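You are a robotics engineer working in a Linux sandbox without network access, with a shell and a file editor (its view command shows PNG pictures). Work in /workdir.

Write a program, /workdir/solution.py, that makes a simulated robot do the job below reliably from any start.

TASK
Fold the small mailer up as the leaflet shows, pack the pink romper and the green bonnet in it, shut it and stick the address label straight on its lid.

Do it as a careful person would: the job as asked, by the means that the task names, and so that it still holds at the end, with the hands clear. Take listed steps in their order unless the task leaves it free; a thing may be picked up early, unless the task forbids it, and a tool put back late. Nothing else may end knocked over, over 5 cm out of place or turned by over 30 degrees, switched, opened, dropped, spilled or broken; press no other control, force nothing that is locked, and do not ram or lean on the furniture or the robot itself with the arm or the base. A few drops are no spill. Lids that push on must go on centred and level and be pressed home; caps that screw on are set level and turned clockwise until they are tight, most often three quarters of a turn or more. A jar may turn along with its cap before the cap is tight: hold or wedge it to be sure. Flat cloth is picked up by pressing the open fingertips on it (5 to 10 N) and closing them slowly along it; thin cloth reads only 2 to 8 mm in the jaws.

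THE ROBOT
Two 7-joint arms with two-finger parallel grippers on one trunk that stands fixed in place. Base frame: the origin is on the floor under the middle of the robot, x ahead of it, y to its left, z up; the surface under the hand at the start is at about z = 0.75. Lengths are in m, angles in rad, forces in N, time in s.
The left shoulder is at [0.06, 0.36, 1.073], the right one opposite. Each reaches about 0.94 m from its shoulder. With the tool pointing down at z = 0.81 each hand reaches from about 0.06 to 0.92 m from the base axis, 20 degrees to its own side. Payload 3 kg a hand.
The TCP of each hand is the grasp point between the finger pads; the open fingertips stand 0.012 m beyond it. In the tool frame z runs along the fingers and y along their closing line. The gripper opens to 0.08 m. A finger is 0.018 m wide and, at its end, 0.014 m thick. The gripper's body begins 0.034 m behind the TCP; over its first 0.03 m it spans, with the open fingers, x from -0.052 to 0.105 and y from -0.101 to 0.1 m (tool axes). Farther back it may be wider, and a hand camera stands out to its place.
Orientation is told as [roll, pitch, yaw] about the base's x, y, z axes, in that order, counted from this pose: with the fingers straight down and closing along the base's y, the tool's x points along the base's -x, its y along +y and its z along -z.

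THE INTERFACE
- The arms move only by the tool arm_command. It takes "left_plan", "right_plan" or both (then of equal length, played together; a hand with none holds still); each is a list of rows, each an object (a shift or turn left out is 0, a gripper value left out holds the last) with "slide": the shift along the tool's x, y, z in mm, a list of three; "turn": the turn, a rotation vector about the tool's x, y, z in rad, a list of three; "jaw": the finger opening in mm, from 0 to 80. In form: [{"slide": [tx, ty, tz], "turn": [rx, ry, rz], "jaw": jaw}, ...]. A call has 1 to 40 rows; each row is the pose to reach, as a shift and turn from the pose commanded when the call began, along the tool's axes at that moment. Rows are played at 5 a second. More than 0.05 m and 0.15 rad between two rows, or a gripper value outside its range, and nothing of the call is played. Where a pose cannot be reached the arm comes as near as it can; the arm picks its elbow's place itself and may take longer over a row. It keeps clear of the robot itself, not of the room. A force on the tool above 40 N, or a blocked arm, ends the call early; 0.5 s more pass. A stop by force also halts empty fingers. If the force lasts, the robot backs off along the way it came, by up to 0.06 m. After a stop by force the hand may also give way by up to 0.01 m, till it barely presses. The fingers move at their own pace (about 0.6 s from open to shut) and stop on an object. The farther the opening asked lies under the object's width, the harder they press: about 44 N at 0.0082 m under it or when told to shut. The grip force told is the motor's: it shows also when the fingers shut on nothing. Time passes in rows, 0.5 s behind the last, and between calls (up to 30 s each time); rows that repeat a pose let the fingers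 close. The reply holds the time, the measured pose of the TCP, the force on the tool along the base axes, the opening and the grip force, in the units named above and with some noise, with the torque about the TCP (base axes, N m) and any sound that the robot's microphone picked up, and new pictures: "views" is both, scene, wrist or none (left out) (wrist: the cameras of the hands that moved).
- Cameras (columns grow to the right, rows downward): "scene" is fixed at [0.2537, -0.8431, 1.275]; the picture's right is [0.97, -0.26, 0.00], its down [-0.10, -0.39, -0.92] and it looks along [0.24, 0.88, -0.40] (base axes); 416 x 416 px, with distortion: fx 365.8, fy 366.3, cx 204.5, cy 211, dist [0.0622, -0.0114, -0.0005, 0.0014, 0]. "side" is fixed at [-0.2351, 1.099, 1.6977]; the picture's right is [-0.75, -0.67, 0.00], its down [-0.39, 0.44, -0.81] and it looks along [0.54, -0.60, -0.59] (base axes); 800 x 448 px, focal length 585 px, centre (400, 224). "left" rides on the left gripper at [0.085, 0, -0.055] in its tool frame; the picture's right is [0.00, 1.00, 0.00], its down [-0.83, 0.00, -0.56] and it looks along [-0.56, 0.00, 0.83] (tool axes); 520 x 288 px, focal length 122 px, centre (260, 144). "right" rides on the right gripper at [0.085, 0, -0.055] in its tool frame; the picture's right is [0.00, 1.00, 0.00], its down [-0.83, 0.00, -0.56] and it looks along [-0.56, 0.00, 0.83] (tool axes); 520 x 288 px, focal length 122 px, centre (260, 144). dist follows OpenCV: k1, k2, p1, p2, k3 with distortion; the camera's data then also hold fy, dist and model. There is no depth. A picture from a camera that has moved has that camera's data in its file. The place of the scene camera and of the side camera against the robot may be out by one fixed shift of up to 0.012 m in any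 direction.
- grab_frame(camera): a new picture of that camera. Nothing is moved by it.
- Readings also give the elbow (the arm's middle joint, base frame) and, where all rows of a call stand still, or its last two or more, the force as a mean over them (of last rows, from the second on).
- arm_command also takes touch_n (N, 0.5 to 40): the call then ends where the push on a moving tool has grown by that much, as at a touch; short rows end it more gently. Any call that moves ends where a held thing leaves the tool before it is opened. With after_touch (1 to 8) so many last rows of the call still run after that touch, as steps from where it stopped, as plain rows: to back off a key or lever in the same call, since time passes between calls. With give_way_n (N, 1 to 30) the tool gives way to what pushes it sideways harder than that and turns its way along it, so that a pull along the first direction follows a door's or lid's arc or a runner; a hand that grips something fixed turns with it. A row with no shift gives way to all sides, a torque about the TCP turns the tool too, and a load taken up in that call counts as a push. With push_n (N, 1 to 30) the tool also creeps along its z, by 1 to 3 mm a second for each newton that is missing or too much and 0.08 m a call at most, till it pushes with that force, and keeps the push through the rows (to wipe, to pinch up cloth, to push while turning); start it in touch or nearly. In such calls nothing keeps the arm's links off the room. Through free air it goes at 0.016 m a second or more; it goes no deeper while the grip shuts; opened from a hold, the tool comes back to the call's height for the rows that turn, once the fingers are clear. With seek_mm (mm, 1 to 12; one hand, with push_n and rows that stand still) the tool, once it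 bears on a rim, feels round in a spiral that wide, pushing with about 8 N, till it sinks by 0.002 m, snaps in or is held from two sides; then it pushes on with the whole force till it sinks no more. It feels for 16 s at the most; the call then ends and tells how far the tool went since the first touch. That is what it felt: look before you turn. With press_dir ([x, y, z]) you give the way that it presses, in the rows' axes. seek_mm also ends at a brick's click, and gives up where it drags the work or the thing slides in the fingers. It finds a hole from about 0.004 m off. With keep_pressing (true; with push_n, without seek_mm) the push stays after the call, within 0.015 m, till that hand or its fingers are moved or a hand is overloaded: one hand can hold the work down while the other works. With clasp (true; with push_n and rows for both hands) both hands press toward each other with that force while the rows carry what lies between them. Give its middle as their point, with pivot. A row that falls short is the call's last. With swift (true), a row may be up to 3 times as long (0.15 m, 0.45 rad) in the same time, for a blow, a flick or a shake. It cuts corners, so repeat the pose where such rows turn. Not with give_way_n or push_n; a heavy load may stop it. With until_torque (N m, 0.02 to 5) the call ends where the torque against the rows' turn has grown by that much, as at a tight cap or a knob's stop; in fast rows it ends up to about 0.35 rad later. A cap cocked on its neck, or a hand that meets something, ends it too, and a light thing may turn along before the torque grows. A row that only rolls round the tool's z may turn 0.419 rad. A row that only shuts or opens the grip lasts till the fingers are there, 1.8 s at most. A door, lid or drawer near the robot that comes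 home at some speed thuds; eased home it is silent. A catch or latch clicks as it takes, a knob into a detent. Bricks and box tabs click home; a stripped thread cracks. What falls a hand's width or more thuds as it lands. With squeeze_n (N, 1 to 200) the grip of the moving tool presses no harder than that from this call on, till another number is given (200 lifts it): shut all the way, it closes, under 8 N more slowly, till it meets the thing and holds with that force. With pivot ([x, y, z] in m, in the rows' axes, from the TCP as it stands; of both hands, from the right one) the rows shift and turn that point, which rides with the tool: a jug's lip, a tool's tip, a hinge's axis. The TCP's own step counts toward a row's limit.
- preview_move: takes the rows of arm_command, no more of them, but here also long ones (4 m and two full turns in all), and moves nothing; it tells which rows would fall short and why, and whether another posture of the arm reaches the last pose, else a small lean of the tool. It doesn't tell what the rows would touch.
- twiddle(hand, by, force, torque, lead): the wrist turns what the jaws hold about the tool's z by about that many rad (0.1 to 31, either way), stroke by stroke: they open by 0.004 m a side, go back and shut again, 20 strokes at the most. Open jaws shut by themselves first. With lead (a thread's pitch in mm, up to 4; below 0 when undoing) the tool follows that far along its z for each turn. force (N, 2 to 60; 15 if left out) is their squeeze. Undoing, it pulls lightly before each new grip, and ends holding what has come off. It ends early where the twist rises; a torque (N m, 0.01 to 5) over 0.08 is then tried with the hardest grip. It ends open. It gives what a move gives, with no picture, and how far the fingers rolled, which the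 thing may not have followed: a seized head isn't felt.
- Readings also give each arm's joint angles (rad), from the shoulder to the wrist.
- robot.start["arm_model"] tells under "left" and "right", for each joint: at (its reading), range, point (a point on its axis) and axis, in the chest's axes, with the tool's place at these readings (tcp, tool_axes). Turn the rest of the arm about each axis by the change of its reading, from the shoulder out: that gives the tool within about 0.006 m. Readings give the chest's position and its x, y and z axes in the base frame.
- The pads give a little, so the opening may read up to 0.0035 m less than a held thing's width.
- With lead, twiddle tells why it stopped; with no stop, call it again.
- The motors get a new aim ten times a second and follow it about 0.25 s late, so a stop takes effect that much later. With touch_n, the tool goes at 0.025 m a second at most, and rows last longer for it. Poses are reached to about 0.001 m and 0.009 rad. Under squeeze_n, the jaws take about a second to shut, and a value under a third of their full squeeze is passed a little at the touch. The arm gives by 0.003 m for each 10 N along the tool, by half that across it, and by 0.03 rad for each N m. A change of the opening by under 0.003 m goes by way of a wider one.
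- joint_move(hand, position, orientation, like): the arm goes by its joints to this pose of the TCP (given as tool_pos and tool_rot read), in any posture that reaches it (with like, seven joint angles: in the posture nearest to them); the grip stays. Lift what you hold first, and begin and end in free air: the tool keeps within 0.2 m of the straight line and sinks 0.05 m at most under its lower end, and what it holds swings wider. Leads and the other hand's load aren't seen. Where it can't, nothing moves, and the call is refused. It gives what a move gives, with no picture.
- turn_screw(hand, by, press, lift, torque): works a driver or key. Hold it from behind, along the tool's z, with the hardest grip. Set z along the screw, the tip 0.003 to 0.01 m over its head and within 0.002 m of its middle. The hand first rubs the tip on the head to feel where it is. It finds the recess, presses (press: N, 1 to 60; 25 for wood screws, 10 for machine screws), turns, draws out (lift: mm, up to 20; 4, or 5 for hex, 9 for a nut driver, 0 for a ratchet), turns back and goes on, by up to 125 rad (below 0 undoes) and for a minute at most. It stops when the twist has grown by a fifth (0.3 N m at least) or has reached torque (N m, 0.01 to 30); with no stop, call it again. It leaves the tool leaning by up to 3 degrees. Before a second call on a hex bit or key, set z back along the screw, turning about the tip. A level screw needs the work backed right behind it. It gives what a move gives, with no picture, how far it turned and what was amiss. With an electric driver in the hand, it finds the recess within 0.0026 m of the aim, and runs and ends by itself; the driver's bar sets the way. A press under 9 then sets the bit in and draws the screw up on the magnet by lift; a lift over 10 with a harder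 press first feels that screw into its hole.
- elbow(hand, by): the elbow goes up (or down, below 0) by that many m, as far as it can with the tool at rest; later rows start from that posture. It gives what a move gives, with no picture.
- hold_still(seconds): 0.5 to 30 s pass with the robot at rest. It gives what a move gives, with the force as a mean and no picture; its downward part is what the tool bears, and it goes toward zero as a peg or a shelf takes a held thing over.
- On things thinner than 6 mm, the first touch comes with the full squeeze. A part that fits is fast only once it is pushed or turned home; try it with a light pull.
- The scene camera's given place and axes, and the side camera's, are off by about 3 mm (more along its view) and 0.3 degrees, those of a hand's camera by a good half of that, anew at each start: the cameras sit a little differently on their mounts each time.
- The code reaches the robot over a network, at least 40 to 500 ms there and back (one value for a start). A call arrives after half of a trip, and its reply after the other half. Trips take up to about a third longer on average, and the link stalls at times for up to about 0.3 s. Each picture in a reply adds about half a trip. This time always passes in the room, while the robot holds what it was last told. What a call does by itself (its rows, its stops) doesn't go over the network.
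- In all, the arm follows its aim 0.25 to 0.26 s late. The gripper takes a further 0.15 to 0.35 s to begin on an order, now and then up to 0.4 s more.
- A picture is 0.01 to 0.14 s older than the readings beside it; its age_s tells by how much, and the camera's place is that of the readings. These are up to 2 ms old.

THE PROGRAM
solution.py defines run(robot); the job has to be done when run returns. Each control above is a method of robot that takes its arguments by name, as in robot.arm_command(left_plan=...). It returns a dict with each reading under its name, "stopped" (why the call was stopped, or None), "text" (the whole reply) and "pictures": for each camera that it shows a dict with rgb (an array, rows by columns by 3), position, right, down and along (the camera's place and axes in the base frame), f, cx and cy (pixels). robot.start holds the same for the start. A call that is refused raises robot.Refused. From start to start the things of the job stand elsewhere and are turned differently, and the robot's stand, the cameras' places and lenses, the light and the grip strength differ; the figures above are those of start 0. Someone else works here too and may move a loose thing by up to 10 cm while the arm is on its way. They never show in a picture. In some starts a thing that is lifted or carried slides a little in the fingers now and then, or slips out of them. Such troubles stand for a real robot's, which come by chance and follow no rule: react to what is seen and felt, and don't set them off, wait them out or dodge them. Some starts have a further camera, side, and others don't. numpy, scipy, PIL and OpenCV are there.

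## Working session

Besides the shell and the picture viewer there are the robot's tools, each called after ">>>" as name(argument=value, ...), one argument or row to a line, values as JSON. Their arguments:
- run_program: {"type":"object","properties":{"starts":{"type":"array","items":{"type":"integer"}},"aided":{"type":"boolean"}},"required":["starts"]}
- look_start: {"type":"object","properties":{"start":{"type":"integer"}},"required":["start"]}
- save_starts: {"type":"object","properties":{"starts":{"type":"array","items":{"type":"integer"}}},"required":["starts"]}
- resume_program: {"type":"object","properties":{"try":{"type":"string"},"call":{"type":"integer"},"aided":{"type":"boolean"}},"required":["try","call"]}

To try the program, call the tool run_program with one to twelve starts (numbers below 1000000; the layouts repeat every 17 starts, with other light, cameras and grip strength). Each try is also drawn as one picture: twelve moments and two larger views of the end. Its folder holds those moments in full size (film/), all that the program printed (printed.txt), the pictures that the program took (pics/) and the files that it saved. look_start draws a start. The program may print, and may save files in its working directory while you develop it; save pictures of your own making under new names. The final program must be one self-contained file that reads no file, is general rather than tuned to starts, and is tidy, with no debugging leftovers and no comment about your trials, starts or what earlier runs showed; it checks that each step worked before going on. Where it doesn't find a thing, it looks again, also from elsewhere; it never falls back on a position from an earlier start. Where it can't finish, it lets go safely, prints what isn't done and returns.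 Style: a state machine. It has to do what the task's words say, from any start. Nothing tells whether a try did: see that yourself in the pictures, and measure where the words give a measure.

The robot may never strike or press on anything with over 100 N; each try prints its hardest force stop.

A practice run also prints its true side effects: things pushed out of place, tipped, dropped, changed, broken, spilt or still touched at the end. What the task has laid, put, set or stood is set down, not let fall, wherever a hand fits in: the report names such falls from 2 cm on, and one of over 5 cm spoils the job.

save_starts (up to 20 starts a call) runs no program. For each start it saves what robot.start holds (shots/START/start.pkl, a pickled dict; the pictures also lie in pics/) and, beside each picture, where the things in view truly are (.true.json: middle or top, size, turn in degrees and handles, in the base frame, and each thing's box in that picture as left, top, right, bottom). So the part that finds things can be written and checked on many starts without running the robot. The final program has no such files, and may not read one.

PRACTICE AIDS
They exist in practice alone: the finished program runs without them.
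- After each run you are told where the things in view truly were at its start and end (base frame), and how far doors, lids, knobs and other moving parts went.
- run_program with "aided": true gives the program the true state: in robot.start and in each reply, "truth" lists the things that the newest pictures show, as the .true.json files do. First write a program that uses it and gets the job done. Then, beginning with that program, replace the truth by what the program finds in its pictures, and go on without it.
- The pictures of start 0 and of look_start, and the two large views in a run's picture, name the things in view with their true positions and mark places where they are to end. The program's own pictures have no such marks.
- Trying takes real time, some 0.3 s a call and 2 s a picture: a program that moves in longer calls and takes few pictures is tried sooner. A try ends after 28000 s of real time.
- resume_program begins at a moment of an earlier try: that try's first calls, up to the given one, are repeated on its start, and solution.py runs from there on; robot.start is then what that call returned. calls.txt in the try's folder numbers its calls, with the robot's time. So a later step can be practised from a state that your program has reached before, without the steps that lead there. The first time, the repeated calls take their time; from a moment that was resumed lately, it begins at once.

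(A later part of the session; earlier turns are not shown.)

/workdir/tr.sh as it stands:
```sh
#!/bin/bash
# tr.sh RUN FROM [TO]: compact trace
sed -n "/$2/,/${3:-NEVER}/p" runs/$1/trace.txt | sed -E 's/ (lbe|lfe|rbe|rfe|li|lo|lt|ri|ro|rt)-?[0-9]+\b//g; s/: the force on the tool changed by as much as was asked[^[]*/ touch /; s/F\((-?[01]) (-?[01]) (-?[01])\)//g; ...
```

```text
truly, parts that move: small mailer right lid wing turns from 90 (shut) to 0 (open) degrees: 0 at the start, -1.2 to 148 on the way, 89.1 at the end; small mailer right back ear turns from 90 (shut) to 0 (open) degrees: 0 at the start, -1.1 to 135.4 on the way, 89.4 at the end; small mailer lid turns from 90 (shut) to 0 (open) degrees: -0 at the start, -2.1 to 93 on the way, 93 at the end; small mailer tuck flap turns from 90 (shut) to 0 (open) degrees: -0 at the start, -0.5 to 115.8 on the way, 86.4 at the end; small mailer back wall turns from 90 (shut) to 0 (open) degrees: -0 at the start, -0 to 91.2 on the way, 89.8 at the end; small mailer right outer wall turns from 90 (shut) to 0 (open) degrees: -0 at the start, -0 to 90.4 on the way, 89.6 at the end; small mailer right wall top turns from 90 (shut) to 0 (open) degrees: -0 at the start, -0.1 to 95.8 on the way, 83.4 at the end; small mailer right inner wall turns from 90 (shut) to 0 (open) degrees: -0 at the start, -0 to 111.1 on the way, 95.9 at the end
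TROUBLE lay_label 350 a hand could not reach its place
Could not lay the label on the lid: a hand could not reach its place.
Not done: the label sticks, but 12 degrees askew.
The mailer is packed, shut and labelled.
END rub_label t=912 wall=1906

start 45: the program ran to its end; ended at 909 s after 401 calls; force stops 0; side effects: none; picture: runs/072_start45/film.png
truly, at the start (base frame, m): small mailer middle [0.389, 0.1, 0.751], turned -87.0 degrees; pink romper middle [0.433, 0.437, 0.758], turned -7.0 degrees; small mailer inside top [0.393, 0.1, 0.753], turned -87.0 degrees; green bonnet middle [0.399, 0.561, 0.759], turned 134.0 degrees; address label middle [0.381, -0.284, 0.825], turned -77.0 degrees; bagged navy top middle [0.667, 0.527, 0.782], turned -88.0 degrees; small mailer right outer wall middle [0.397, -0.036, 0.751], turned to -0.0 degrees (shut 90.0, open 0.0); small mailer right back ear middle [0.475, -0.016, 0.751], turned to 0.0 degrees (shut 90.0, open 0.0); small mailer back wall middle [0.47, 0.105, 0.751], turned to -0.0 degrees (shut 90.0, open 0.0); small mailer left inner wall middle [0.377, 0.307, 0.751], turned to -0.0 degrees (shut 90.0, open 0.0); small mailer right wall top middle [0.399, -0.071, 0.751], turned to -0.0 degrees (shut 90.0, open 0.0); small mailer right front ear middle [0.317, -0.025, 0.751], turned to -0.0 degrees (shut 90.0, open 0.0); small mailer front wall middle [0.308, 0.095, 0.751], turned to 0.0 degrees (shut 90.0, open 0.0); bagged checked shirt middle [0.722, 0.541, 0.763], turned -89.0 degrees; small mailer right inner wall middle [0.401, -0.106, 0.751], turned to -0.0 degrees (shut 90.0, open 0.0); small mailer left wall top middle [0.379, 0.272, 0.751], turned to -0.0 degrees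 (shut 90.0, open 0.0)
truly, at the end (base frame, m): small mailer middle [0.559, 0.054, 0.751], turned -87.0 degrees; pink romper middle [0.563, 0.055, 0.76]; green bonnet middle [0.568, 0.049, 0.772]; address label middle [0.559, 0.056, 0.816], turned -83.0 degrees; small mailer right wall top middle [0.564, -0.046, 0.817], turned to 87.1 degrees (shut 90.0, open 0.0); small mailer left wall top middle [0.553, 0.154, 0.817], turned to 88.9 degrees (shut 90.0, open 0.0); small mailer left lid wing middle [0.557, 0.146, 0.791], turned to 89.1 degrees (shut 90.0, open 0.0); small mailer right outer wall middle [0.564, -0.049, 0.784], turned to 89.6 degrees (shut 90.0, open 0.0); small mailer right lid wing middle [0.566, -0.037, 0.791], turned to 92.7 degrees (shut 90.0, open 0.0); small mailer left outer wall middle [0.553, 0.157, 0.784], turned to 89.6 degrees (shut 90.0, open 0.0); small mailer right front ear middle [0.535, -0.048, 0.783], turned to 89.4 degrees (shut 90.0, open 0.0); small mailer right inner wall middle [0.564, -0.042, 0.785], turned to 92.2 degrees (shut 90.0, open 0.0); small mailer left front ear middle [0.525, 0.152, 0.783], turned to 89.4 degrees (shut 90.0, open 0.0); small mailer left inner wall middle [0.553, 0.15, 0.785], turned to 90.5 degrees (shut 90.0, open 0.0); small mailer right back ear middle [0.591, -0.045, 0.782], turned to 89.4 degrees (shut 90.0, open 0.0); small mailer left back ear middle [0.58, 0.155, 0.782], turned to 89.4 degrees (shut 90.0, open 0.0)
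truly, parts that move: small mailer right outer wall turns from 90 (shut) to 0 (open) degrees: -0 at the start, -0 to 90.4 on the way, 89.6 at the end; small mailer right back ear turns from 90 (shut) to 0 (open) degrees: 0 at the start, -1.1 to 137.6 on the way, 89.4 at the end; small mailer back wall turns from 90 (shut) to 0 (open) degrees: -0 at the start, -0 to 91.3 on the way, 90.4 at the end; small mailer left inner wall turns from 90 (shut) to 0 (open) degrees: -0 at the start, -0 to 109.4 on the way, 90.5 at the end; small mailer right wall top turns from 90 (shut) to 0 (open) degrees: -0 at the start, -0 to 91.7 on the way, 87.1 at the end; small mailer right front ear turns from 90 (shut) to 0 (open) degrees: -0 at the start, -3.6 to 142.9 on the way, 89.4 at the end; small mailer front wall turns from 90 (shut) to 0 (open) degrees: 0 at the start, 0 to 137.5 on the way, 87.4 at the end; small mailer right inner wall turns from 90 (shut) to 0 (open) degrees: -0 at the start, -0 to 112 on the way, 92.2 at the end
The mailer is packed, shut and labelled.
END rub_label t=907 wall=1973

start 37: the program ran to its end; ended at 861 s after 360 calls; force stops 0; side effects: none; picture: runs/072_start37/film.png
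truly, at the start (base frame, m): small mailer middle [0.397, -0.1, 0.751], turned -90.0 degrees; pink romper middle [0.43, 0.205, 0.758], turned 0.0 degrees; small mailer inside top [0.401, -0.1, 0.753], turned -90.0 degrees; green bonnet middle [0.431, 0.336, 0.759], turned -73.0 degrees; address label middle [0.355, -0.489, 0.825], turned -83.0 degrees; small mailer left inner wall middle [0.397, 0.107, 0.751], turned to -0.0 degrees (shut 90.0, open 0.0); small mailer right lid wing middle [0.557, -0.216, 0.751], turned to 0.0 degrees (shut 90.0, open 0.0); small mailer left wall top middle [0.397, 0.072, 0.751], turned to -0.0 degrees (shut 90.0, open 0.0); bagged navy top middle [0.667, 0.327, 0.782], turned -88.0 degrees; small mailer left back ear middle [0.476, 0.021, 0.751], turned to 0.0 degrees (shut 90.0, open 0.0); small mailer left lid wing middle [0.557, 0.016, 0.751], turned to 0.0 degrees (shut 90.0, open 0.0); small mailer left outer wall middle [0.397, 0.036, 0.751], turned to -0.0 degrees (shut 90.0, open 0.0); small mailer right back ear middle [0.476, -0.221, 0.751], turned to 0.0 degrees (shut 90.0, open 0.0); bagged grey top middle [0.629, -0.541, 0.783], turned -91.0 degrees; bagged light blue top middle [0.629, -0.572, 0.798], turned -88.0 degrees; small mailer tuck flap middle [0.633, -0.1, 0.751], turned to -0.0 degrees (shut 90.0, open 0.0)
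truly, at the end (base frame, m): small mailer middle [0.569, -0.125, 0.751], turned -94.0 degrees; pink romper middle [0.575, -0.129, 0.761]; small mailer inside top [0.573, -0.126, 0.753], turned -94.0 degrees; green bonnet middle [0.567, -0.119, 0.773]; address label middle [0.355, -0.489, 0.825], turned -83.0 degrees; small mailer tuck flap middle [0.599, -0.128, 0.926], turned to 59.9 degrees (shut 90.0, open 0.0); small mailer lid middle [0.622, -0.129, 0.863], turned to -0.8 degrees (shut 90.0, open 0.0); small mailer left lid wing middle [0.605, -0.033, 0.864], turned to 82.7 degrees (shut 90.0, open 0.0); small mailer right lid wing middle [0.591, -0.219, 0.864], turned to 89.7 degrees (shut 90.0, open 0.0); small mailer left wall top middle [0.577, -0.026, 0.817], turned to 86.6 degrees (shut 90.0, open 0.0); small mailer right wall top middle [0.562, -0.225, 0.817], turned to 84.9 degrees (shut 90.0, open 0.0); small mailer back wall middle [0.619, -0.129, 0.784], turned to 88.3 degrees (shut 90.0, open 0.0); small mailer left inner wall middle [0.576, -0.029, 0.785], turned to 92.8 degrees (shut 90.0, open 0.0); small mailer left back ear middle [0.605, -0.028, 0.783], turned to 89.4 degrees (shut 90.0, open 0.0); small mailer left outer wall middle [0.577, -0.022, 0.784], turned to 89.6 degrees (shut 90.0, open 0.0); small mailer front wall middle [0.52, -0.122, 0.784], turned to 88.4 degrees (shut 90.0, open 0.0)
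truly, parts that move: small mailer left inner wall turns from 90 (shut) to 0 (open) degrees: -0 at the start, -0 to 109.6 on the way, 92.8 at the end; small mailer right lid wing turns from 90 (shut) to 0 (open) degrees: 0 at the start, -1.2 to 151.1 on the way, 89.7 at the end; small mailer left wall top turns from 90 (shut) to 0 (open) degrees: -0 at the start, -0.8 to 99 on the way, 86.6 at the end; small mailer left back ear turns from 90 (shut) to 0 (open) degrees: 0 at the start, -3.2 to 139.5 on the way, 89.4 at the end; small mailer left lid wing turns from 90 (shut) to 0 (open) degrees: 0 at the start, 0 to 139.1 on the way, 82.7 at the end; small mailer left outer wall turns from 90 (shut) to 0 (open) degrees: -0 at the start, -0 to 90.4 on the way, 89.6 at the end; small mailer right back ear turns from 90 (shut) to 0 (open) degrees: 0 at the start, -1.2 to 140.2 on the way, 89.4 at the end; small mailer tuck flap turns from 90 (shut) to 0 (open) degrees: -0 at the start, -1.1 to 116.3 on the way, 59.9 at the end
TROUBLE fold_left 180 a hand could not reach its place
Could not fold and lock the left wall: a hand could not reach its place.
TROUBLE shut 330 a hand could not reach its place
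Could not shut the lid: a hand could not reach its place.
TROUBLE shut 344 a hand could not reach its place
Could not shut the lid: a hand could not reach its place.
TROUBLE shut 358 a hand could not reach its place
Could not shut the lid: a hand could not reach its place.
Not done: shut the lid; take the label; lay the label on the lid; rub the label down.
END shut t=861 wall=1739

start 39: the program ran to its end; ended at 834 s after 373 calls; force stops 0; side effects: none; picture: runs/072_start39/film.png
truly, at the start (base frame, m): small mailer middle [0.547, -0.1, 0.751], turned -90.0 degrees; pink romper middle [0.591, 0.241, 0.758], turned 6.0 degrees; small mailer inside top [0.551, -0.1, 0.753], turned -90.0 degrees; green bonnet middle [0.513, 0.367, 0.759], turned -85.0 degrees; address label middle [0.547, -0.46, 0.825], turned -90.0 degrees; small mailer right front ear middle [0.468, -0.221, 0.751], turned to -0.0 degrees (shut 90.0, open 0.0); small mailer right outer wall middle [0.547, -0.236, 0.751], turned to -0.0 degrees (shut 90.0, open 0.0); small mailer front wall middle [0.466, -0.1, 0.751], turned to 0.0 degrees (shut 90.0, open 0.0); small mailer right wall top middle [0.547, -0.272, 0.751], turned to -0.0 degrees (shut 90.0, open 0.0); small mailer left inner wall middle [0.547, 0.107, 0.751], turned to -0.0 degrees (shut 90.0, open 0.0); small mailer right inner wall middle [0.547, -0.307, 0.751], turned to -0.0 degrees (shut 90.0, open 0.0); small mailer right back ear middle [0.626, -0.221, 0.751], turned to 0.0 degrees (shut 90.0, open 0.0); small mailer left wall top middle [0.547, 0.072, 0.751], turned to -0.0 degrees (shut 90.0, open 0.0); small mailer back wall middle [0.628, -0.1, 0.751], turned to -0.0 degrees (shut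 90.0, open 0.0); small mailer left outer wall middle [0.547, 0.036, 0.751], turned to -0.0 degrees (shut 90.0, open 0.0); small mailer left front ear middle [0.468, 0.021, 0.751], turned to -0.0 degrees (shut 90.0, open 0.0)
truly, at the end (base frame, m): small mailer middle [0.559, -0.1, 0.751], turned -89.0 degrees; pink romper middle [0.562, -0.101, 0.76]; small mailer inside top [0.563, -0.1, 0.753], turned -89.0 degrees; green bonnet middle [0.555, -0.103, 0.776]; address label middle [0.56, -0.099, 0.816], turned -89.0 degrees; small mailer right wall top middle [0.561, -0.2, 0.817], turned to 85.2 degrees (shut 90.0, open 0.0); small mailer left wall top middle [0.557, 0.0, 0.817], turned to 86.8 degrees (shut 90.0, open 0.0); small mailer left lid wing middle [0.56, -0.008, 0.791], turned to 89.1 degrees (shut 90.0, open 0.0); small mailer right lid wing middle [0.563, -0.192, 0.791], turned to 90.1 degrees (shut 90.0, open 0.0); small mailer right outer wall middle [0.561, -0.203, 0.784], turned to 89.6 degrees (shut 90.0, open 0.0); small mailer left outer wall middle [0.557, 0.004, 0.784], turned to 89.6 degrees (shut 90.0, open 0.0); small mailer right front ear middle [0.531, -0.201, 0.784], turned to 89.4 degrees (shut 90.0, open 0.0); small mailer left front ear middle [0.527, 0.0, 0.784], turned to 89.4 degrees (shut 90.0, open 0.0); small mailer right inner wall middle [0.561, -0.196, 0.785], turned to 94.1 degrees (shut 90.0, open 0.0); small mailer left inner wall middle [0.557, -0.004, 0.785], turned to 92.5 degrees (shut 90.0, open 0.0); small mailer left back ear middle [0.584, 0.001, 0.782], turned to 89.4 degrees (shut 90.0, open 0.0)
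truly, parts that move: small mailer right front ear turns from 90 (shut) to 0 (open) degrees: -0 at the start, -5.5 to 136.4 on the way, 89.4 at the end; small mailer right outer wall turns from 90 (shut) to 0 (open) degrees: -0 at the start, -0 to 90.4 on the way, 89.6 at the end; small mailer front wall turns from 90 (shut) to 0 (open) degrees: 0 at the start, 0 to 137.5 on the way, 85.1 at the end; small mailer right wall top turns from 90 (shut) to 0 (open) degrees: -0 at the start, -0 to 95.3 on the way, 85.2 at the end; small mailer left inner wall turns from 90 (shut) to 0 (open) degrees: -0 at the start, -0 to 112.5 on the way, 92.5 at the end; small mailer right inner wall turns from 90 (shut) to 0 (open) degrees: -0 at the start, -0 to 109.6 on the way, 94.1 at the end; small mailer right back ear turns from 90 (shut) to 0 (open) degrees: 0 at the start, -1.1 to 137.4 on the way, 89.4 at the end; small mailer left wall top turns from 90 (shut) to 0 (open) degrees: -0 at the start, -0.7 to 99.2 on the way, 86.8 at the end
The mailer is packed, shut and labelled.
END rub_label t=833 wall=1705

start 41: the program ran to its end; ended at 900 s after 390 calls; force stops 0; side effects: none; picture: runs/072_start41/film.png
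truly, at the start (base frame, m): small mailer middle [0.418, 0.049, 0.751], turned -90.0 degrees; pink romper middle [0.431, 0.367, 0.758], turned 4.0 degrees; small mailer inside top [0.422, 0.049, 0.753], turned -90.0 degrees; green bonnet middle [0.388, 0.493, 0.759], turned -75.0 degrees; address label middle [0.372, -0.328, 0.825], turned -76.0 degrees; small mailer right back ear middle [0.497, -0.072, 0.751], turned to 0.0 degrees (shut 90.0, open 0.0); small mailer right outer wall middle [0.417, -0.087, 0.751], turned to -0.0 degrees (shut 90.0, open 0.0); small mailer left inner wall middle [0.418, 0.256, 0.751], turned to -0.0 degrees (shut 90.0, open 0.0); small mailer right lid wing middle [0.577, -0.067, 0.751], turned to 0.0 degrees (shut 90.0, open 0.0); small mailer right wall top middle [0.417, -0.122, 0.751], turned to -0.0 degrees (shut 90.0, open 0.0); small mailer back wall middle [0.499, 0.049, 0.751], turned to -0.0 degrees (shut 90.0, open 0.0); small mailer right inner wall middle [0.417, -0.157, 0.751], turned to -0.0 degrees (shut 90.0, open 0.0); small mailer left wall top middle [0.418, 0.221, 0.751], turned to -0.0 degrees (shut 90.0, open 0.0); small mailer lid middle [0.578, 0.049, 0.751], turned to -0.0 degrees (shut 90.0, open 0.0); small mailer right front ear middle [0.338, -0.072, 0.751], turned to -0.0 degrees (shut 90.0, open 0.0); small mailer left outer wall middle [0.418, 0.185, 0.751], turned to -0.0 degrees (shut 90.0, open 0.0)
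truly, at the end (base frame, m): small mailer middle [0.561, 0.001, 0.751], turned -88.0 degrees; pink romper middle [0.562, -0.003, 0.76]; small mailer inside top [0.565, 0.002, 0.753], turned -88.0 degrees; green bonnet middle [0.556, -0.003, 0.776]; address label middle [0.565, -0.013, 0.816], turned -88.0 degrees; small mailer right wall top middle [0.564, -0.099, 0.817], turned to 85.8 degrees (shut 90.0, open 0.0); small mailer left wall top middle [0.558, 0.102, 0.817], turned to 88.4 degrees (shut 90.0, open 0.0); small mailer left lid wing middle [0.562, 0.094, 0.791], turned to 89.1 degrees (shut 90.0, open 0.0); small mailer right outer wall middle [0.564, -0.102, 0.784], turned to 89.6 degrees (shut 90.0, open 0.0); small mailer right lid wing middle [0.568, -0.089, 0.791], turned to 93.9 degrees (shut 90.0, open 0.0); small mailer left outer wall middle [0.558, 0.105, 0.784], turned to 89.6 degrees (shut 90.0, open 0.0); small mailer right inner wall middle [0.564, -0.095, 0.785], turned to 93.6 degrees (shut 90.0, open 0.0); small mailer left front ear middle [0.53, 0.101, 0.783], turned to 89.4 degrees (shut 90.0, open 0.0); small mailer right front ear middle [0.536, -0.1, 0.783], turned to 89.4 degrees (shut 90.0, open 0.0); small mailer left inner wall middle [0.558, 0.098, 0.785], turned to 90.9 degrees (shut 90.0, open 0.0); small mailer right back ear middle [0.592, -0.098, 0.783], turned to 89.4 degrees (shut 90.0, open 0.0)
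truly, parts that move: small mailer right back ear turns from 90 (shut) to 0 (open) degrees: 0 at the start, -1.1 to 135.8 on the way, 89.4 at the end; small mailer right outer wall turns from 90 (shut) to 0 (open) degrees: -0 at the start, -0 to 90.4 on the way, 89.6 at the end; small mailer left inner wall turns from 90 (shut) to 0 (open) degrees: -0 at the start, -0 to 109.7 on the way, 90.9 at the end; small mailer right lid wing turns from 90 (shut) to 0 (open) degrees: 0 at the start, -1.5 to 160.6 on the way, 93.9 at the end; small mailer right wall top turns from 90 (shut) to 0 (open) degrees: -0 at the start, -0 to 94.4 on the way, 85.8 at the end; small mailer back wall turns from 90 (shut) to 0 (open) degrees: -0 at the start, -0 to 91.2 on the way, 89.7 at the end; small mailer right inner wall turns from 90 (shut) to 0 (open) degrees: -0 at the start, -0 to 110 on the way, 93.6 at the end; small mailer left wall top turns from 90 (shut) to 0 (open) degrees: -0 at the start, -0.8 to 98.3 on the way, 88.4 at the end
The mailer is packed, shut and labelled.
END rub_label t=899 wall=1953

start 40: the program ran to its end; ended at 816 s after 377 calls; force stops 0; side effects: none; picture: runs/072_start40/film.png
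truly, at the start (base frame, m): small mailer middle [0.597, -0.05, 0.751], turned -90.0 degrees; pink romper middle [0.614, 0.282, 0.758], turned 1.0 degrees; small mailer inside top [0.601, -0.05, 0.753], turned -90.0 degrees; green bonnet middle [0.558, 0.395, 0.759], turned -156.0 degrees; address label middle [0.546, -0.403, 0.825], turned -114.0 degrees; small mailer right front ear middle [0.518, -0.171, 0.751], turned to -0.0 degrees (shut 90.0, open 0.0); small mailer right outer wall middle [0.597, -0.186, 0.751], turned to -0.0 degrees (shut 90.0, open 0.0); small mailer right wall top middle [0.597, -0.222, 0.751], turned to -0.0 degrees (shut 90.0, open 0.0); small mailer front wall middle [0.516, -0.05, 0.751], turned to 0.0 degrees (shut 90.0, open 0.0); small mailer right inner wall middle [0.597, -0.257, 0.751], turned to -0.0 degrees (shut 90.0, open 0.0); small mailer left inner wall middle [0.597, 0.157, 0.751], turned to -0.0 degrees (shut 90.0, open 0.0); small mailer right back ear middle [0.676, -0.171, 0.751], turned to 0.0 degrees (shut 90.0, open 0.0); small mailer left wall top middle [0.597, 0.122, 0.751], turned to -0.0 degrees (shut 90.0, open 0.0); small mailer back wall middle [0.678, -0.05, 0.751], turned to -0.0 degrees (shut 90.0, open 0.0); bagged navy top middle [0.867, 0.377, 0.782], turned -88.0 degrees; small mailer left outer wall middle [0.597, 0.086, 0.751], turned to -0.0 degrees (shut 90.0, open 0.0)
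truly, at the end (base frame, m): small mailer middle [0.554, -0.051, 0.751], turned -89.0 degrees; small mailer inside top [0.558, -0.051, 0.753], turned -89.0 degrees; address label middle [0.554, -0.065, 0.816], turned -90.0 degrees; small mailer right wall top middle [0.555, -0.151, 0.817], turned to 87.2 degrees (shut 90.0, open 0.0); small mailer left wall top middle [0.553, 0.049, 0.817], turned to 86.5 degrees (shut 90.0, open 0.0); small mailer right lid wing middle [0.558, -0.143, 0.791], turned to 90.1 degrees (shut 90.0, open 0.0); small mailer right outer wall middle [0.555, -0.154, 0.784], turned to 89.6 degrees (shut 90.0, open 0.0); small mailer left lid wing middle [0.556, 0.042, 0.791], turned to 89.1 degrees (shut 90.0, open 0.0); small mailer left outer wall middle [0.553, 0.053, 0.784], turned to 89.6 degrees (shut 90.0, open 0.0); small mailer right front ear middle [0.526, -0.151, 0.784], turned to 89.4 degrees (shut 90.0, open 0.0); small mailer right inner wall middle [0.555, -0.147, 0.785], turned to 92.2 degrees (shut 90.0, open 0.0); small mailer left front ear middle [0.524, 0.049, 0.784], turned to 89.4 degrees (shut 90.0, open 0.0); small mailer left inner wall middle [0.553, 0.046, 0.785], turned to 92.8 degrees (shut 90.0, open 0.0); small mailer right back ear middle [0.582, -0.151, 0.782], turned to 89.4 degrees (shut 90.0, open 0.0); small mailer left back ear middle [0.58, 0.05, 0.782], turned to 89.4 degrees (shut 90.0, open 0.0); small mailer lid middle [0.555, -0.051, 0.814], turned to 92.9 degrees (shut 90.0, open 0.0)
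truly, parts that move: small mailer right front ear turns from 90 (shut) to 0 (open) degrees: -0 at the start, -4.7 to 138.7 on the way, 89.4 at the end; small mailer right outer wall turns from 90 (shut) to 0 (open) degrees: -0 at the start, -0 to 90.4 on the way, 89.6 at the end; small mailer right wall top turns from 90 (shut) to 0 (open) degrees: -0 at the start, -0 to 93.1 on the way, 87.2 at the end; small mailer front wall turns from 90 (shut) to 0 (open) degrees: 0 at the start, 0 to 137.1 on the way, 87 at the end; small mailer right inner wall turns from 90 (shut) to 0 (open) degrees: -0 at the start, -0 to 112.3 on the way, 92.2 at the end; small mailer left inner wall turns from 90 (shut) to 0 (open) degrees: -0 at the start, -0 to 109.9 on the way, 92.8 at the end; small mailer right back ear turns from 90 (shut) to 0 (open) degrees: 0 at the start, -1.1 to 137.7 on the way, 89.4 at the end; small mailer left wall top turns from 90 (shut) to 0 (open) degrees: -0 at the start, -0.8 to 99.1 on the way, 86.5 at the end
The mailer is packed, shut and labelled.
END rub_label t=815 wall=1709

start 48: the program ran to its end; ended at 926 s after 383 calls; force stops 0; side effects: none; picture: runs/072_start48/film.png
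truly, at the start (base frame, m): small mailer middle [0.395, -0.05, 0.751], turned -90.0 degrees; pink romper middle [0.43, 0.255, 0.758], turned 0.0 degrees; small mailer inside top [0.399, -0.05, 0.753], turned -90.0 degrees; green bonnet middle [0.389, 0.383, 0.759], turned -106.0 degrees; address label middle [0.357, -0.414, 0.825], turned -98.0 degrees; small mailer right lid wing middle [0.555, -0.164, 0.751], turned to 0.0 degrees (shut 90.0, open 0.0); small mailer right back ear middle [0.475, -0.171, 0.751], turned to 0.0 degrees (shut 90.0, open 0.0); front flap middle [0.92, 0.383, 1.045], turned to 0.0 degrees (shut 0.0, open 90.0); front flap middle [0.925, 0.373, 1.129], turned to 0.0 degrees (shut 0.0, open 90.0); small mailer tuck flap middle [0.631, -0.048, 0.751], turned to -0.0 degrees (shut 90.0, open 0.0); front flap middle [0.919, 0.356, 1.212], turned to 0.0 degrees (shut 0.0, open 90.0); small mailer lid middle [0.555, -0.049, 0.751], turned to -0.0 degrees (shut 90.0, open 0.0); bagged navy top middle [0.667, 0.377, 0.782], turned -88.0 degrees; front flap middle [0.922, 0.387, 0.961], turned to 0.0 degrees (shut 0.0, open 90.0); small mailer right wall top middle [0.396, -0.222, 0.751], turned to -0.0 degrees (shut 90.0, open 0.0); small mailer right inner wall middle [0.396, -0.257, 0.751], turned to -0.0 degrees (shut 90.0, open 0.0)
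truly, at the end (base frame, m): small mailer middle [0.558, -0.086, 0.751], turned -89.0 degrees; pink romper middle [0.559, -0.09, 0.76]; small mailer inside top [0.562, -0.086, 0.753], turned -89.0 degrees; green bonnet middle [0.557, -0.091, 0.777]; address label middle [0.562, -0.086, 0.816], turned -90.0 degrees; small mailer right wall top middle [0.559, -0.186, 0.817], turned to 84.2 degrees (shut 90.0, open 0.0); small mailer left wall top middle [0.556, 0.014, 0.817], turned to 88.8 degrees (shut 90.0, open 0.0); small mailer right lid wing middle [0.563, -0.177, 0.791], turned to 91.7 degrees (shut 90.0, open 0.0); small mailer right outer wall middle [0.559, -0.19, 0.784], turned to 89.6 degrees (shut 90.0, open 0.0); small mailer right inner wall middle [0.559, -0.183, 0.786], turned to 95.2 degrees (shut 90.0, open 0.0); small mailer right front ear middle [0.531, -0.187, 0.783], turned to 89.4 degrees (shut 90.0, open 0.0); small mailer left lid wing middle [0.56, 0.006, 0.791], turned to 89.1 degrees (shut 90.0, open 0.0); small mailer left outer wall middle [0.556, 0.017, 0.784], turned to 89.6 degrees (shut 90.0, open 0.0); small mailer left front ear middle [0.528, 0.013, 0.783], turned to 89.4 degrees (shut 90.0, open 0.0); small mailer left inner wall middle [0.556, 0.01, 0.785], turned to 90.6 degrees (shut 90.0, open 0.0); small mailer right back ear middle [0.587, -0.186, 0.783], turned to 89.4 degrees (shut 90.0, open 0.0)
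truly, parts that move: small mailer right lid wing turns from 90 (shut) to 0 (open) degrees: 0 at the start, -1.6 to 154.5 on the way, 91.7 at the end; small mailer right back ear turns from 90 (shut) to 0 (open) degrees: 0 at the start, -1.1 to 141.9 on the way, 89.4 at the end; front flap turns from 0 (shut) to 90 (open) degrees: 0 at the start, 0 to 0 on the way, 0 at the end; front flap turns from 0 (shut) to 90 (open) degrees: 0 at the start, 0 to 0 on the way, 0 at the end; small mailer tuck flap turns from 90 (shut) to 0 (open) degrees: -0 at the start, -0.4 to 118.6 on the way, 86.2 at the end; front flap turns from 0 (shut) to 90 (open) degrees: 0 at the start, 0 to 0 on the way, 0 at the end; small mailer lid turns from 90 (shut) to 0 (open) degrees: -0 at the start, -2.3 to 93.2 on the way, 93.2 at the end; front flap turns from 0 (shut) to 90 (open) degrees: 0 at the start, 0 to 0 on the way, 0 at the end
The mailer is packed, shut and labelled.
END rub_label t=924 wall=1899

start 49: the program ran to its end; ended at 827 s after 383 calls; force stops 0; side effects: none; picture: runs/072_start49/film.png
truly, at the start (base frame, m): small mailer middle [0.597, -0.05, 0.751], turned -90.0 degrees; pink romper middle [0.623, 0.268, 0.758], turned 0.0 degrees; small mailer inside top [0.601, -0.05, 0.753], turned -90.0 degrees; green bonnet middle [0.571, 0.374, 0.759], turned 162.0 degrees; address label middle [0.584, -0.423, 0.825], turned -94.0 degrees; small mailer right outer wall middle [0.597, -0.186, 0.751], turned to -0.0 degrees (shut 90.0, open 0.0); small mailer right wall top middle [0.597, -0.222, 0.751], turned to -0.0 degrees (shut 90.0, open 0.0); small mailer right front ear middle [0.518, -0.171, 0.751], turned to -0.0 degrees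 (shut 90.0, open 0.0); small mailer right inner wall middle [0.597, -0.257, 0.751], turned to -0.0 degrees (shut 90.0, open 0.0); small mailer right back ear middle [0.676, -0.171, 0.751], turned to 0.0 degrees (shut 90.0, open 0.0); small mailer front wall middle [0.516, -0.05, 0.751], turned to 0.0 degrees (shut 90.0, open 0.0); small mailer back wall middle [0.678, -0.05, 0.751], turned to -0.0 degrees (shut 90.0, open 0.0); small mailer right lid wing middle [0.757, -0.166, 0.751], turned to 0.0 degrees (shut 90.0, open 0.0); small mailer left inner wall middle [0.597, 0.157, 0.751], turned to -0.0 degrees (shut 90.0, open 0.0); small mailer left wall top middle [0.597, 0.122, 0.751], turned to -0.0 degrees (shut 90.0, open 0.0); small mailer left front ear middle [0.518, 0.071, 0.751], turned to -0.0 degrees (shut 90.0, open 0.0)
truly, at the end (base frame, m): small mailer middle [0.563, -0.053, 0.751], turned -88.0 degrees; pink romper middle [0.569, -0.062, 0.76]; small mailer inside top [0.567, -0.053, 0.753], turned -88.0 degrees; green bonnet middle [0.543, -0.05, 0.769]; address label middle [0.566, -0.064, 0.816], turned -90.0 degrees; small mailer right wall top middle [0.566, -0.153, 0.817], turned to 83.0 degrees (shut 90.0, open 0.0); small mailer left wall top middle [0.56, 0.047, 0.817], turned to 88.8 degrees (shut 90.0, open 0.0); small mailer right outer wall middle [0.566, -0.157, 0.784], turned to 89.6 degrees (shut 90.0, open 0.0); small mailer left lid wing middle [0.564, 0.039, 0.791], turned to 89.1 degrees (shut 90.0, open 0.0); small mailer right lid wing middle [0.569, -0.144, 0.791], turned to 92.8 degrees (shut 90.0, open 0.0); small mailer left outer wall middle [0.56, 0.05, 0.784], turned to 89.6 degrees (shut 90.0, open 0.0); small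 mailer right inner wall middle [0.566, -0.15, 0.786], turned to 96.3 degrees (shut 90.0, open 0.0); small mailer right front ear middle [0.538, -0.154, 0.783], turned to 89.4 degrees (shut 90.0, open 0.0); small mailer left front ear middle [0.533, 0.046, 0.783], turned to 89.4 degrees (shut 90.0, open 0.0); small mailer left inner wall middle [0.561, 0.043, 0.785], turned to 90.6 degrees (shut 90.0, open 0.0); small mailer right back ear middle [0.593, -0.153, 0.782], turned to 89.4 degrees (shut 90.0, open 0.0)
truly, parts that move: small mailer right outer wall turns from 90 (shut) to 0 (open) degrees: -0 at the start, -0 to 90.4 on the way, 89.6 at the end; small mailer right wall top turns from 90 (shut) to 0 (open) degrees: -0 at the start, -0 to 94.1 on the way, 83 at the end; small mailer right front ear turns from 90 (shut) to 0 (open) degrees: -0 at the start, -6.1 to 141.4 on the way, 89.4 at the end; small mailer right inner wall turns from 90 (shut) to 0 (open) degrees: -0 at the start, -0 to 110.8 on the way, 96.3 at the end; small mailer right back ear turns from 90 (shut) to 0 (open) degrees: 0 at the start, -1.1 to 138.9 on the way, 89.4 at the end; small mailer front wall turns from 90 (shut) to 0 (open) degrees: 0 at the start, -0.1 to 137.8 on the way, 88.9 at the end; small mailer back wall turns from 90 (shut) to 0 (open) degrees: -0 at the start, -0 to 132.7 on the way, 90.1 at the end; small mailer right lid wing turns from 90 (shut) to 0 (open) degrees: 0 at the start, -1.5 to 156.8 on the way, 92.8 at the end
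The mailer is packed, shut and labelled.
END rub_label t=826 wall=1744

start 42: the program ran to its end; ended at 992 s after 392 calls; force stops 0; side effects: none; picture: runs/072_start42/film.png
truly, at the start (base frame, m): small mailer middle [0.397, -0.05, 0.751], turned -90.0 degrees; pink romper middle [0.436, 0.263, 0.758], turned 5.0 degrees; small mailer inside top [0.401, -0.05, 0.753], turned -90.0 degrees; green bonnet middle [0.399, 0.399, 0.759], turned 95.0 degrees; address label middle [0.387, -0.438, 0.825], turned -104.0 degrees; small mailer left inner wall middle [0.397, 0.157, 0.751], turned to -0.0 degrees (shut 90.0, open 0.0); bagged navy top middle [0.667, 0.377, 0.782], turned -88.0 degrees; small mailer left wall top middle [0.397, 0.122, 0.751], turned to -0.0 degrees (shut 90.0, open 0.0); small mailer left back ear middle [0.476, 0.071, 0.751], turned to 0.0 degrees (shut 90.0, open 0.0); small mailer left lid wing middle [0.557, 0.066, 0.751], turned to 0.0 degrees (shut 90.0, open 0.0); small mailer left outer wall middle [0.397, 0.086, 0.751], turned to -0.0 degrees (shut 90.0, open 0.0); small mailer right back ear middle [0.476, -0.171, 0.751], turned to 0.0 degrees (shut 90.0, open 0.0); small mailer right outer wall middle [0.397, -0.186, 0.751], turned to -0.0 degrees (shut 90.0, open 0.0); small mailer right lid wing middle [0.557, -0.166, 0.751], turned to 0.0 degrees (shut 90.0, open 0.0); small mailer right wall top middle [0.397, -0.222, 0.751], turned to -0.0 degrees (shut 90.0, open 0.0); bagged checked shirt middle [0.722, 0.391, 0.763], turned -89.0 degrees
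truly, at the end (base frame, m): small mailer middle [0.556, -0.079, 0.751], turned -89.0 degrees; pink romper middle [0.557, -0.082, 0.76]; small mailer inside top [0.56, -0.079, 0.753], turned -89.0 degrees; green bonnet middle [0.55, -0.075, 0.773]; address label middle [0.559, -0.093, 0.816], turned -90.0 degrees; small mailer left wall top middle [0.553, 0.021, 0.817], turned to 86.7 degrees (shut 90.0, open 0.0); small mailer right wall top middle [0.558, -0.179, 0.817], turned to 87.6 degrees (shut 90.0, open 0.0); small mailer left lid wing middle [0.557, 0.013, 0.791], turned to 89.1 degrees (shut 90.0, open 0.0); small mailer left outer wall middle [0.553, 0.024, 0.784], turned to 89.6 degrees (shut 90.0, open 0.0); small mailer right outer wall middle [0.558, -0.183, 0.784], turned to 89.6 degrees (shut 90.0, open 0.0); small mailer left front ear middle [0.523, 0.02, 0.784], turned to 89.4 degrees (shut 90.0, open 0.0); small mailer right lid wing middle [0.561, -0.169, 0.791], turned to 94.7 degrees (shut 90.0, open 0.0); small mailer left inner wall middle [0.553, 0.017, 0.785], turned to 92.7 degrees (shut 90.0, open 0.0); small mailer right front ear middle [0.528, -0.18, 0.784], turned to 89.4 degrees (shut 90.0, open 0.0); small mailer right inner wall middle [0.558, -0.175, 0.785], turned to 91.7 degrees (shut 90.0, open 0.0); small mailer left back ear middle [0.58, 0.022, 0.782], turned to 89.4 degrees (shut 90.0, open 0.0)
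truly, parts that move: small mailer left inner wall turns from 90 (shut) to 0 (open) degrees: -0 at the start, -0 to 110.3 on the way, 92.7 at the end; small mailer left wall top turns from 90 (shut) to 0 (open) degrees: -0 at the start, -0.8 to 99 on the way, 86.7 at the end; small mailer left back ear turns from 90 (shut) to 0 (open) degrees: 0 at the start, -3.5 to 141.8 on the way, 89.4 at the end; small mailer left lid wing turns from 90 (shut) to 0 (open) degrees: 0 at the start, 0 to 140.3 on the way, 89.1 at the end; small mailer left outer wall turns from 90 (shut) to 0 (open) degrees: -0 at the start, -0 to 90.4 on the way, 89.6 at the end; small mailer right back ear turns from 90 (shut) to 0 (open) degrees: 0 at the start, -1.1 to 136.9 on the way, 89.4 at the end; small mailer right outer wall turns from 90 (shut) to 0 (open) degrees: -0 at the start, -0 to 90.4 on the way, 89.6 at the end; small mailer right lid wing turns from 90 (shut) to 0 (open) degrees: 0 at the start, -1.5 to 159.4 on the way, 94.7 at the end
The mailer is packed, shut and labelled.
END rub_label t=989 wall=1926

start 43: the program ran to its end; ended at 822 s after 381 calls; force stops 0; side effects: none; picture: runs/072_start43/film.png
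truly, at the start (base frame, m): small mailer middle [0.488, -0.049, 0.751], turned -91.0 degrees; pink romper middle [0.526, 0.274, 0.758], turned 7.0 degrees; small mailer inside top [0.492, -0.049, 0.753], turned -91.0 degrees; green bonnet middle [0.495, 0.393, 0.759], turned 9.0 degrees; address label middle [0.458, -0.452, 0.825], turned -81.0 degrees; bagged navy top middle [0.767, 0.377, 0.782], turned -88.0 degrees; label feeder middle [0.501, -0.445, 0.787], turned -81.0 degrees; small mailer right inner wall middle [0.484, -0.256, 0.751], turned to -0.0 degrees (shut 90.0, open 0.0); small mailer right wall top middle [0.485, -0.221, 0.751], turned to -0.0 degrees (shut 90.0, open 0.0); small mailer right back ear middle [0.565, -0.171, 0.751], turned to 0.0 degrees (shut 90.0, open 0.0); small mailer right lid wing middle [0.646, -0.167, 0.751], turned to 0.0 degrees (shut 90.0, open 0.0); small mailer right outer wall middle [0.485, -0.185, 0.751], turned to -0.0 degrees (shut 90.0, open 0.0); small mailer left inner wall middle [0.492, 0.158, 0.751], turned to -0.0 degrees (shut 90.0, open 0.0); small mailer left wall top middle [0.491, 0.123, 0.751], turned to -0.0 degrees (shut 90.0, open 0.0); bagged checked shirt middle [0.822, 0.391, 0.763], turned -89.0 degrees; small mailer left lid wing middle [0.65, 0.064, 0.751], turned to 0.0 degrees (shut 90.0, open 0.0)
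truly, at the end (base frame, m): small mailer middle [0.559, -0.051, 0.751], turned -90.0 degrees; pink romper middle [0.565, -0.052, 0.76]; small mailer inside top [0.563, -0.051, 0.753], turned -90.0 degrees; green bonnet middle [0.563, -0.046, 0.774]; address label middle [0.563, -0.065, 0.816], turned -91.0 degrees; small mailer right wall top middle [0.56, -0.152, 0.817], turned to 86.7 degrees (shut 90.0, open 0.0); small mailer left wall top middle [0.559, 0.049, 0.816], turned to 91.0 degrees (shut 90.0, open 0.0); small mailer right outer wall middle [0.56, -0.155, 0.784], turned to 89.6 degrees (shut 90.0, open 0.0); small mailer right lid wing middle [0.563, -0.142, 0.791], turned to 92.4 degrees (shut 90.0, open 0.0); small mailer left lid wing middle [0.563, 0.041, 0.791], turned to 89.1 degrees (shut 90.0, open 0.0); small mailer right front ear middle [0.53, -0.151, 0.784], turned to 89.4 degrees (shut 90.0, open 0.0); small mailer left outer wall middle [0.559, 0.052, 0.784], turned to 89.6 degrees (shut 90.0, open 0.0); small mailer right inner wall middle [0.56, -0.148, 0.785], turned to 92.7 degrees (shut 90.0, open 0.0); small mailer left front ear middle [0.529, 0.049, 0.784], turned to 89.4 degrees (shut 90.0, open 0.0); small mailer left inner wall middle [0.559, 0.045, 0.785], turned to 88.4 degrees (shut 90.0, open 0.0); small mailer right back ear middle [0.587, -0.151, 0.783], turned to 89.4 degrees (shut 90.0, open 0.0)
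truly, parts that move: small mailer right inner wall turns from 90 (shut) to 0 (open) degrees: -0 at the start, -0 to 111.5 on the way, 92.7 at the end; small mailer right wall top turns from 90 (shut) to 0 (open) degrees: -0 at the start, -0 to 92.8 on the way, 86.7 at the end; small mailer right back ear turns from 90 (shut) to 0 (open) degrees: 0 at the start, -1.2 to 140.2 on the way, 89.4 at the end; small mailer right lid wing turns from 90 (shut) to 0 (open) degrees: 0 at the start, 0 to 155.9 on the way, 92.4 at the end; small mailer right outer wall turns from 90 (shut) to 0 (open) degrees: -0 at the start, -0 to 90.4 on the way, 89.6 at the end; small mailer left inner wall turns from 90 (shut) to 0 (open) degrees: -0 at the start, -0 to 108.6 on the way, 88.4 at the end; small mailer left wall top turns from 90 (shut) to 0 (open) degrees: -0 at the start, -0.8 to 98.8 on the way, 91 at the end; small mailer left lid wing turns from 90 (shut) to 0 (open) degrees: 0 at the start, 0 to 137.7 on the way, 89.1 at the end
The mailer is packed, shut and labelled.
END rub_label t=821 wall=1773
```

```bash
cd /workdir; lab(){ W=175 ./tr.sh $1 "== lay_label" "== rub_label" | sed -E 's/(ba|fr|lw|rw|tu|LID)[0-9]+ //g; s/STOP stopped in row//' | tail -n +4 | head -${2:-9}; }; for s in 41 43 39 48; do echo $s; lab 072_start$s; done
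```

```text
41
349 t841 lay_label:1625  R(-30.0 -1.5 119.4)w0.1  [box(560 0 0) y2 t0 lab(560 9 105) y1 t53]
   LABEL got [-1.2 -0.8 -1. ] true ([-0.2, -2.1, -0.6], -1.4, 53)
351 t844 lay_label:1632  R(-27.9 -1.9 100.9)w0.1  [box(560 0 0) y2 t0 lab(561 13 88) y2 t46]
352 t846 lay_label:1633  R(-28.7 9.8 110.4)w29.8  [box(560 0 0) y2 t0 lab(561 12 88) y1 t47]
353 t849 lay_label:1634  R(-28.0 -7.8 80.7)w29.8  [box(560 0 0) y2 t0 lab(563 -12 79) y1 t21]
354 t851 lay_label:1636  R(-27.8 -13.4 67.4)w29.6  [box(561 -1 0) y2 t0 lab(563 -14 75) y2 t3]
355 t852 lay_label:1638  R(-27.7 -12.9 66.9)F(-3 -2 9)w29.2  [box(561 -1 0) y2 t0 lab(563 -15 75) y2 t3]
356 t855 lay_label:1640  R(-27.4 -31.8 68.3)F(1 3 7)w70.6  [box(560 3 0) y2 t0 lab(563 -12 66) y2 t3]
357 t858 lay_label:1642  R(-28.2 -62.7 164.9)w70.1  [lbe89 box(560 2 0) y2 t0 lab(563 -12 66) y2 t3]
43
340 t769 lay_label:1625  R(-30.7 -0.0 121.3)w0.1  [box(558 -52 0) y0 t0 lab(557 -43 107) y3 t53]
   LABEL got [-1.2 -2.2  0. ] true ([0.6, -3.0, -1.4], 2.8, 53)
342 t772 lay_label:1632  R(-29.1 1.3 100.2)w0.1  [box(558 -52 0) y0 t0 lab(559 -38 89) y2 t46]
343 t773 lay_label:1633  R(-29.0 11.9 109.5)w30.2  [box(558 -52 0) y0 t0 lab(559 -39 89) y1 t47]
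344 t776 lay_label:1634  R(-28.5 -5.1 78.9)w30.2  [box(558 -52 0) y0 t0 lab(560 -62 80) y-1 t21]
345 t778 lay_label:1636  R(-28.7 -9.2 69.0)w30.2  6 (right hand) touch [box(558 -52 0) y0 t0 lab(560 -66 75) y0 t3]
346 t779 lay_label:1638  R(-28.5 -8.1 66.7)F(-1 -1 6)w29.9  [box(558 -52 0) y0 t0 lab(560 -66 73) y0 t3]
347 t782 lay_label:1640  R(-27.7 -25.8 67.6)F(-2 1 9)w70.2  [box(559 -49 0) y0 t0 lab(561 -63 66) y-1 t3]
348 t784 lay_label:1642  R(-27.5 -57.3 163.7)w69.9  [lbe89 box(559 -50 0) y0 t0 lab(561 -64 66) y-1 t3]
39
332 t778 lay_label:1625  R(-29.1 -1.6 119.2)w0.5  [box(558 -102 0) y1 t0 lab(558 -94 105) y2 t53]
   LABEL got [-0.4 -2.6  0. ] true ([0.5, -2.8, -1.0], 1.5, 53)
334 t781 lay_label:1632  R(-30.0 -0.3 97.9)w0.5  [box(558 -102 0) y1 t0 lab(557 -89 87) y2 t43]
335 t783 lay_label:1633  R(-30.3 12.0 108.2)w29.5  [box(558 -102 0) y1 t0 lab(556 -88 88) y1 t45]
336 t786 lay_label:1634  R(-30.4 -5.8 78.9)w29.5  [box(558 -102 0) y1 t0 lab(558 -95 80) y-1 t28]
337 t788 lay_label:1636  R(-29.0 -10.2 67.4)F(-0 -1 2)w29.5  5 (right hand) touch [box(558 -102 0) y1 t0 lab(559 -100 72) y1 t3]
338 t789 lay_label:1638  R(-29.2 -9.8 66.6)F(-2 -1 9)w29.4
339 t792 lay_label:1640  R(-28.9 -28.5 67.9)F(-1 3 8)w69.8  [box(558 -97 0) y1 t0 lab(560 -96 66) y1 t3]
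340 t794 lay_label:1642  R(-29.5 -59.3 164.2)w69.8  [lbe89 box(558 -99 0) y1 t0 lab(559 -98 66) y1 t3]
48
342 t860 lay_label:1625  R(-29.5 -1.8 120.0)w0.2  [box(556 -88 0) y1 t0 lab(557 -82 105) y3 t53]
   LABEL got [-0.  -1.8  1. ] true ([0.8, -2.1, -1.5], 2.3, 53)
344 t863 lay_label:1632  R(-29.0 -0.5 98.5)w0.2  [box(556 -88 0) y1 t0 lab(558 -77 87) y2 t44]
345 t865 lay_label:1633  R(-28.6 12.0 107.7)w30.0  [box(556 -88 0) y1 t0 lab(558 -75 87) y1 t44]
346 t868 lay_label:1634  R(-29.6 -5.9 78.2)w30.0  [box(556 -88 0) y1 t0 lab(559 -83 79) y-1 t27]
347 t870 lay_label:1636  R(-29.0 -9.6 67.3)w29.8  6 (right hand) touch [box(557 -88 0) y1 t0 lab(559 -88 72) y0 t3]
348 t872 lay_label:1638  R(-29.1 -9.5 66.6)F(-1 0 7)w29.3
349 t875 lay_label:1640  R(-28.4 -28.0 67.9)F(-1 3 7)w69.8  [box(557 -84 0) y1 t0 lab(560 -84 66) y0 t3]
350 t877 lay_label:1642  R(-29.2 -58.7 163.8)w69.3  [lbe89 box(557 -85 0) y1 t0 lab(560 -85 66) y0 t3]
```

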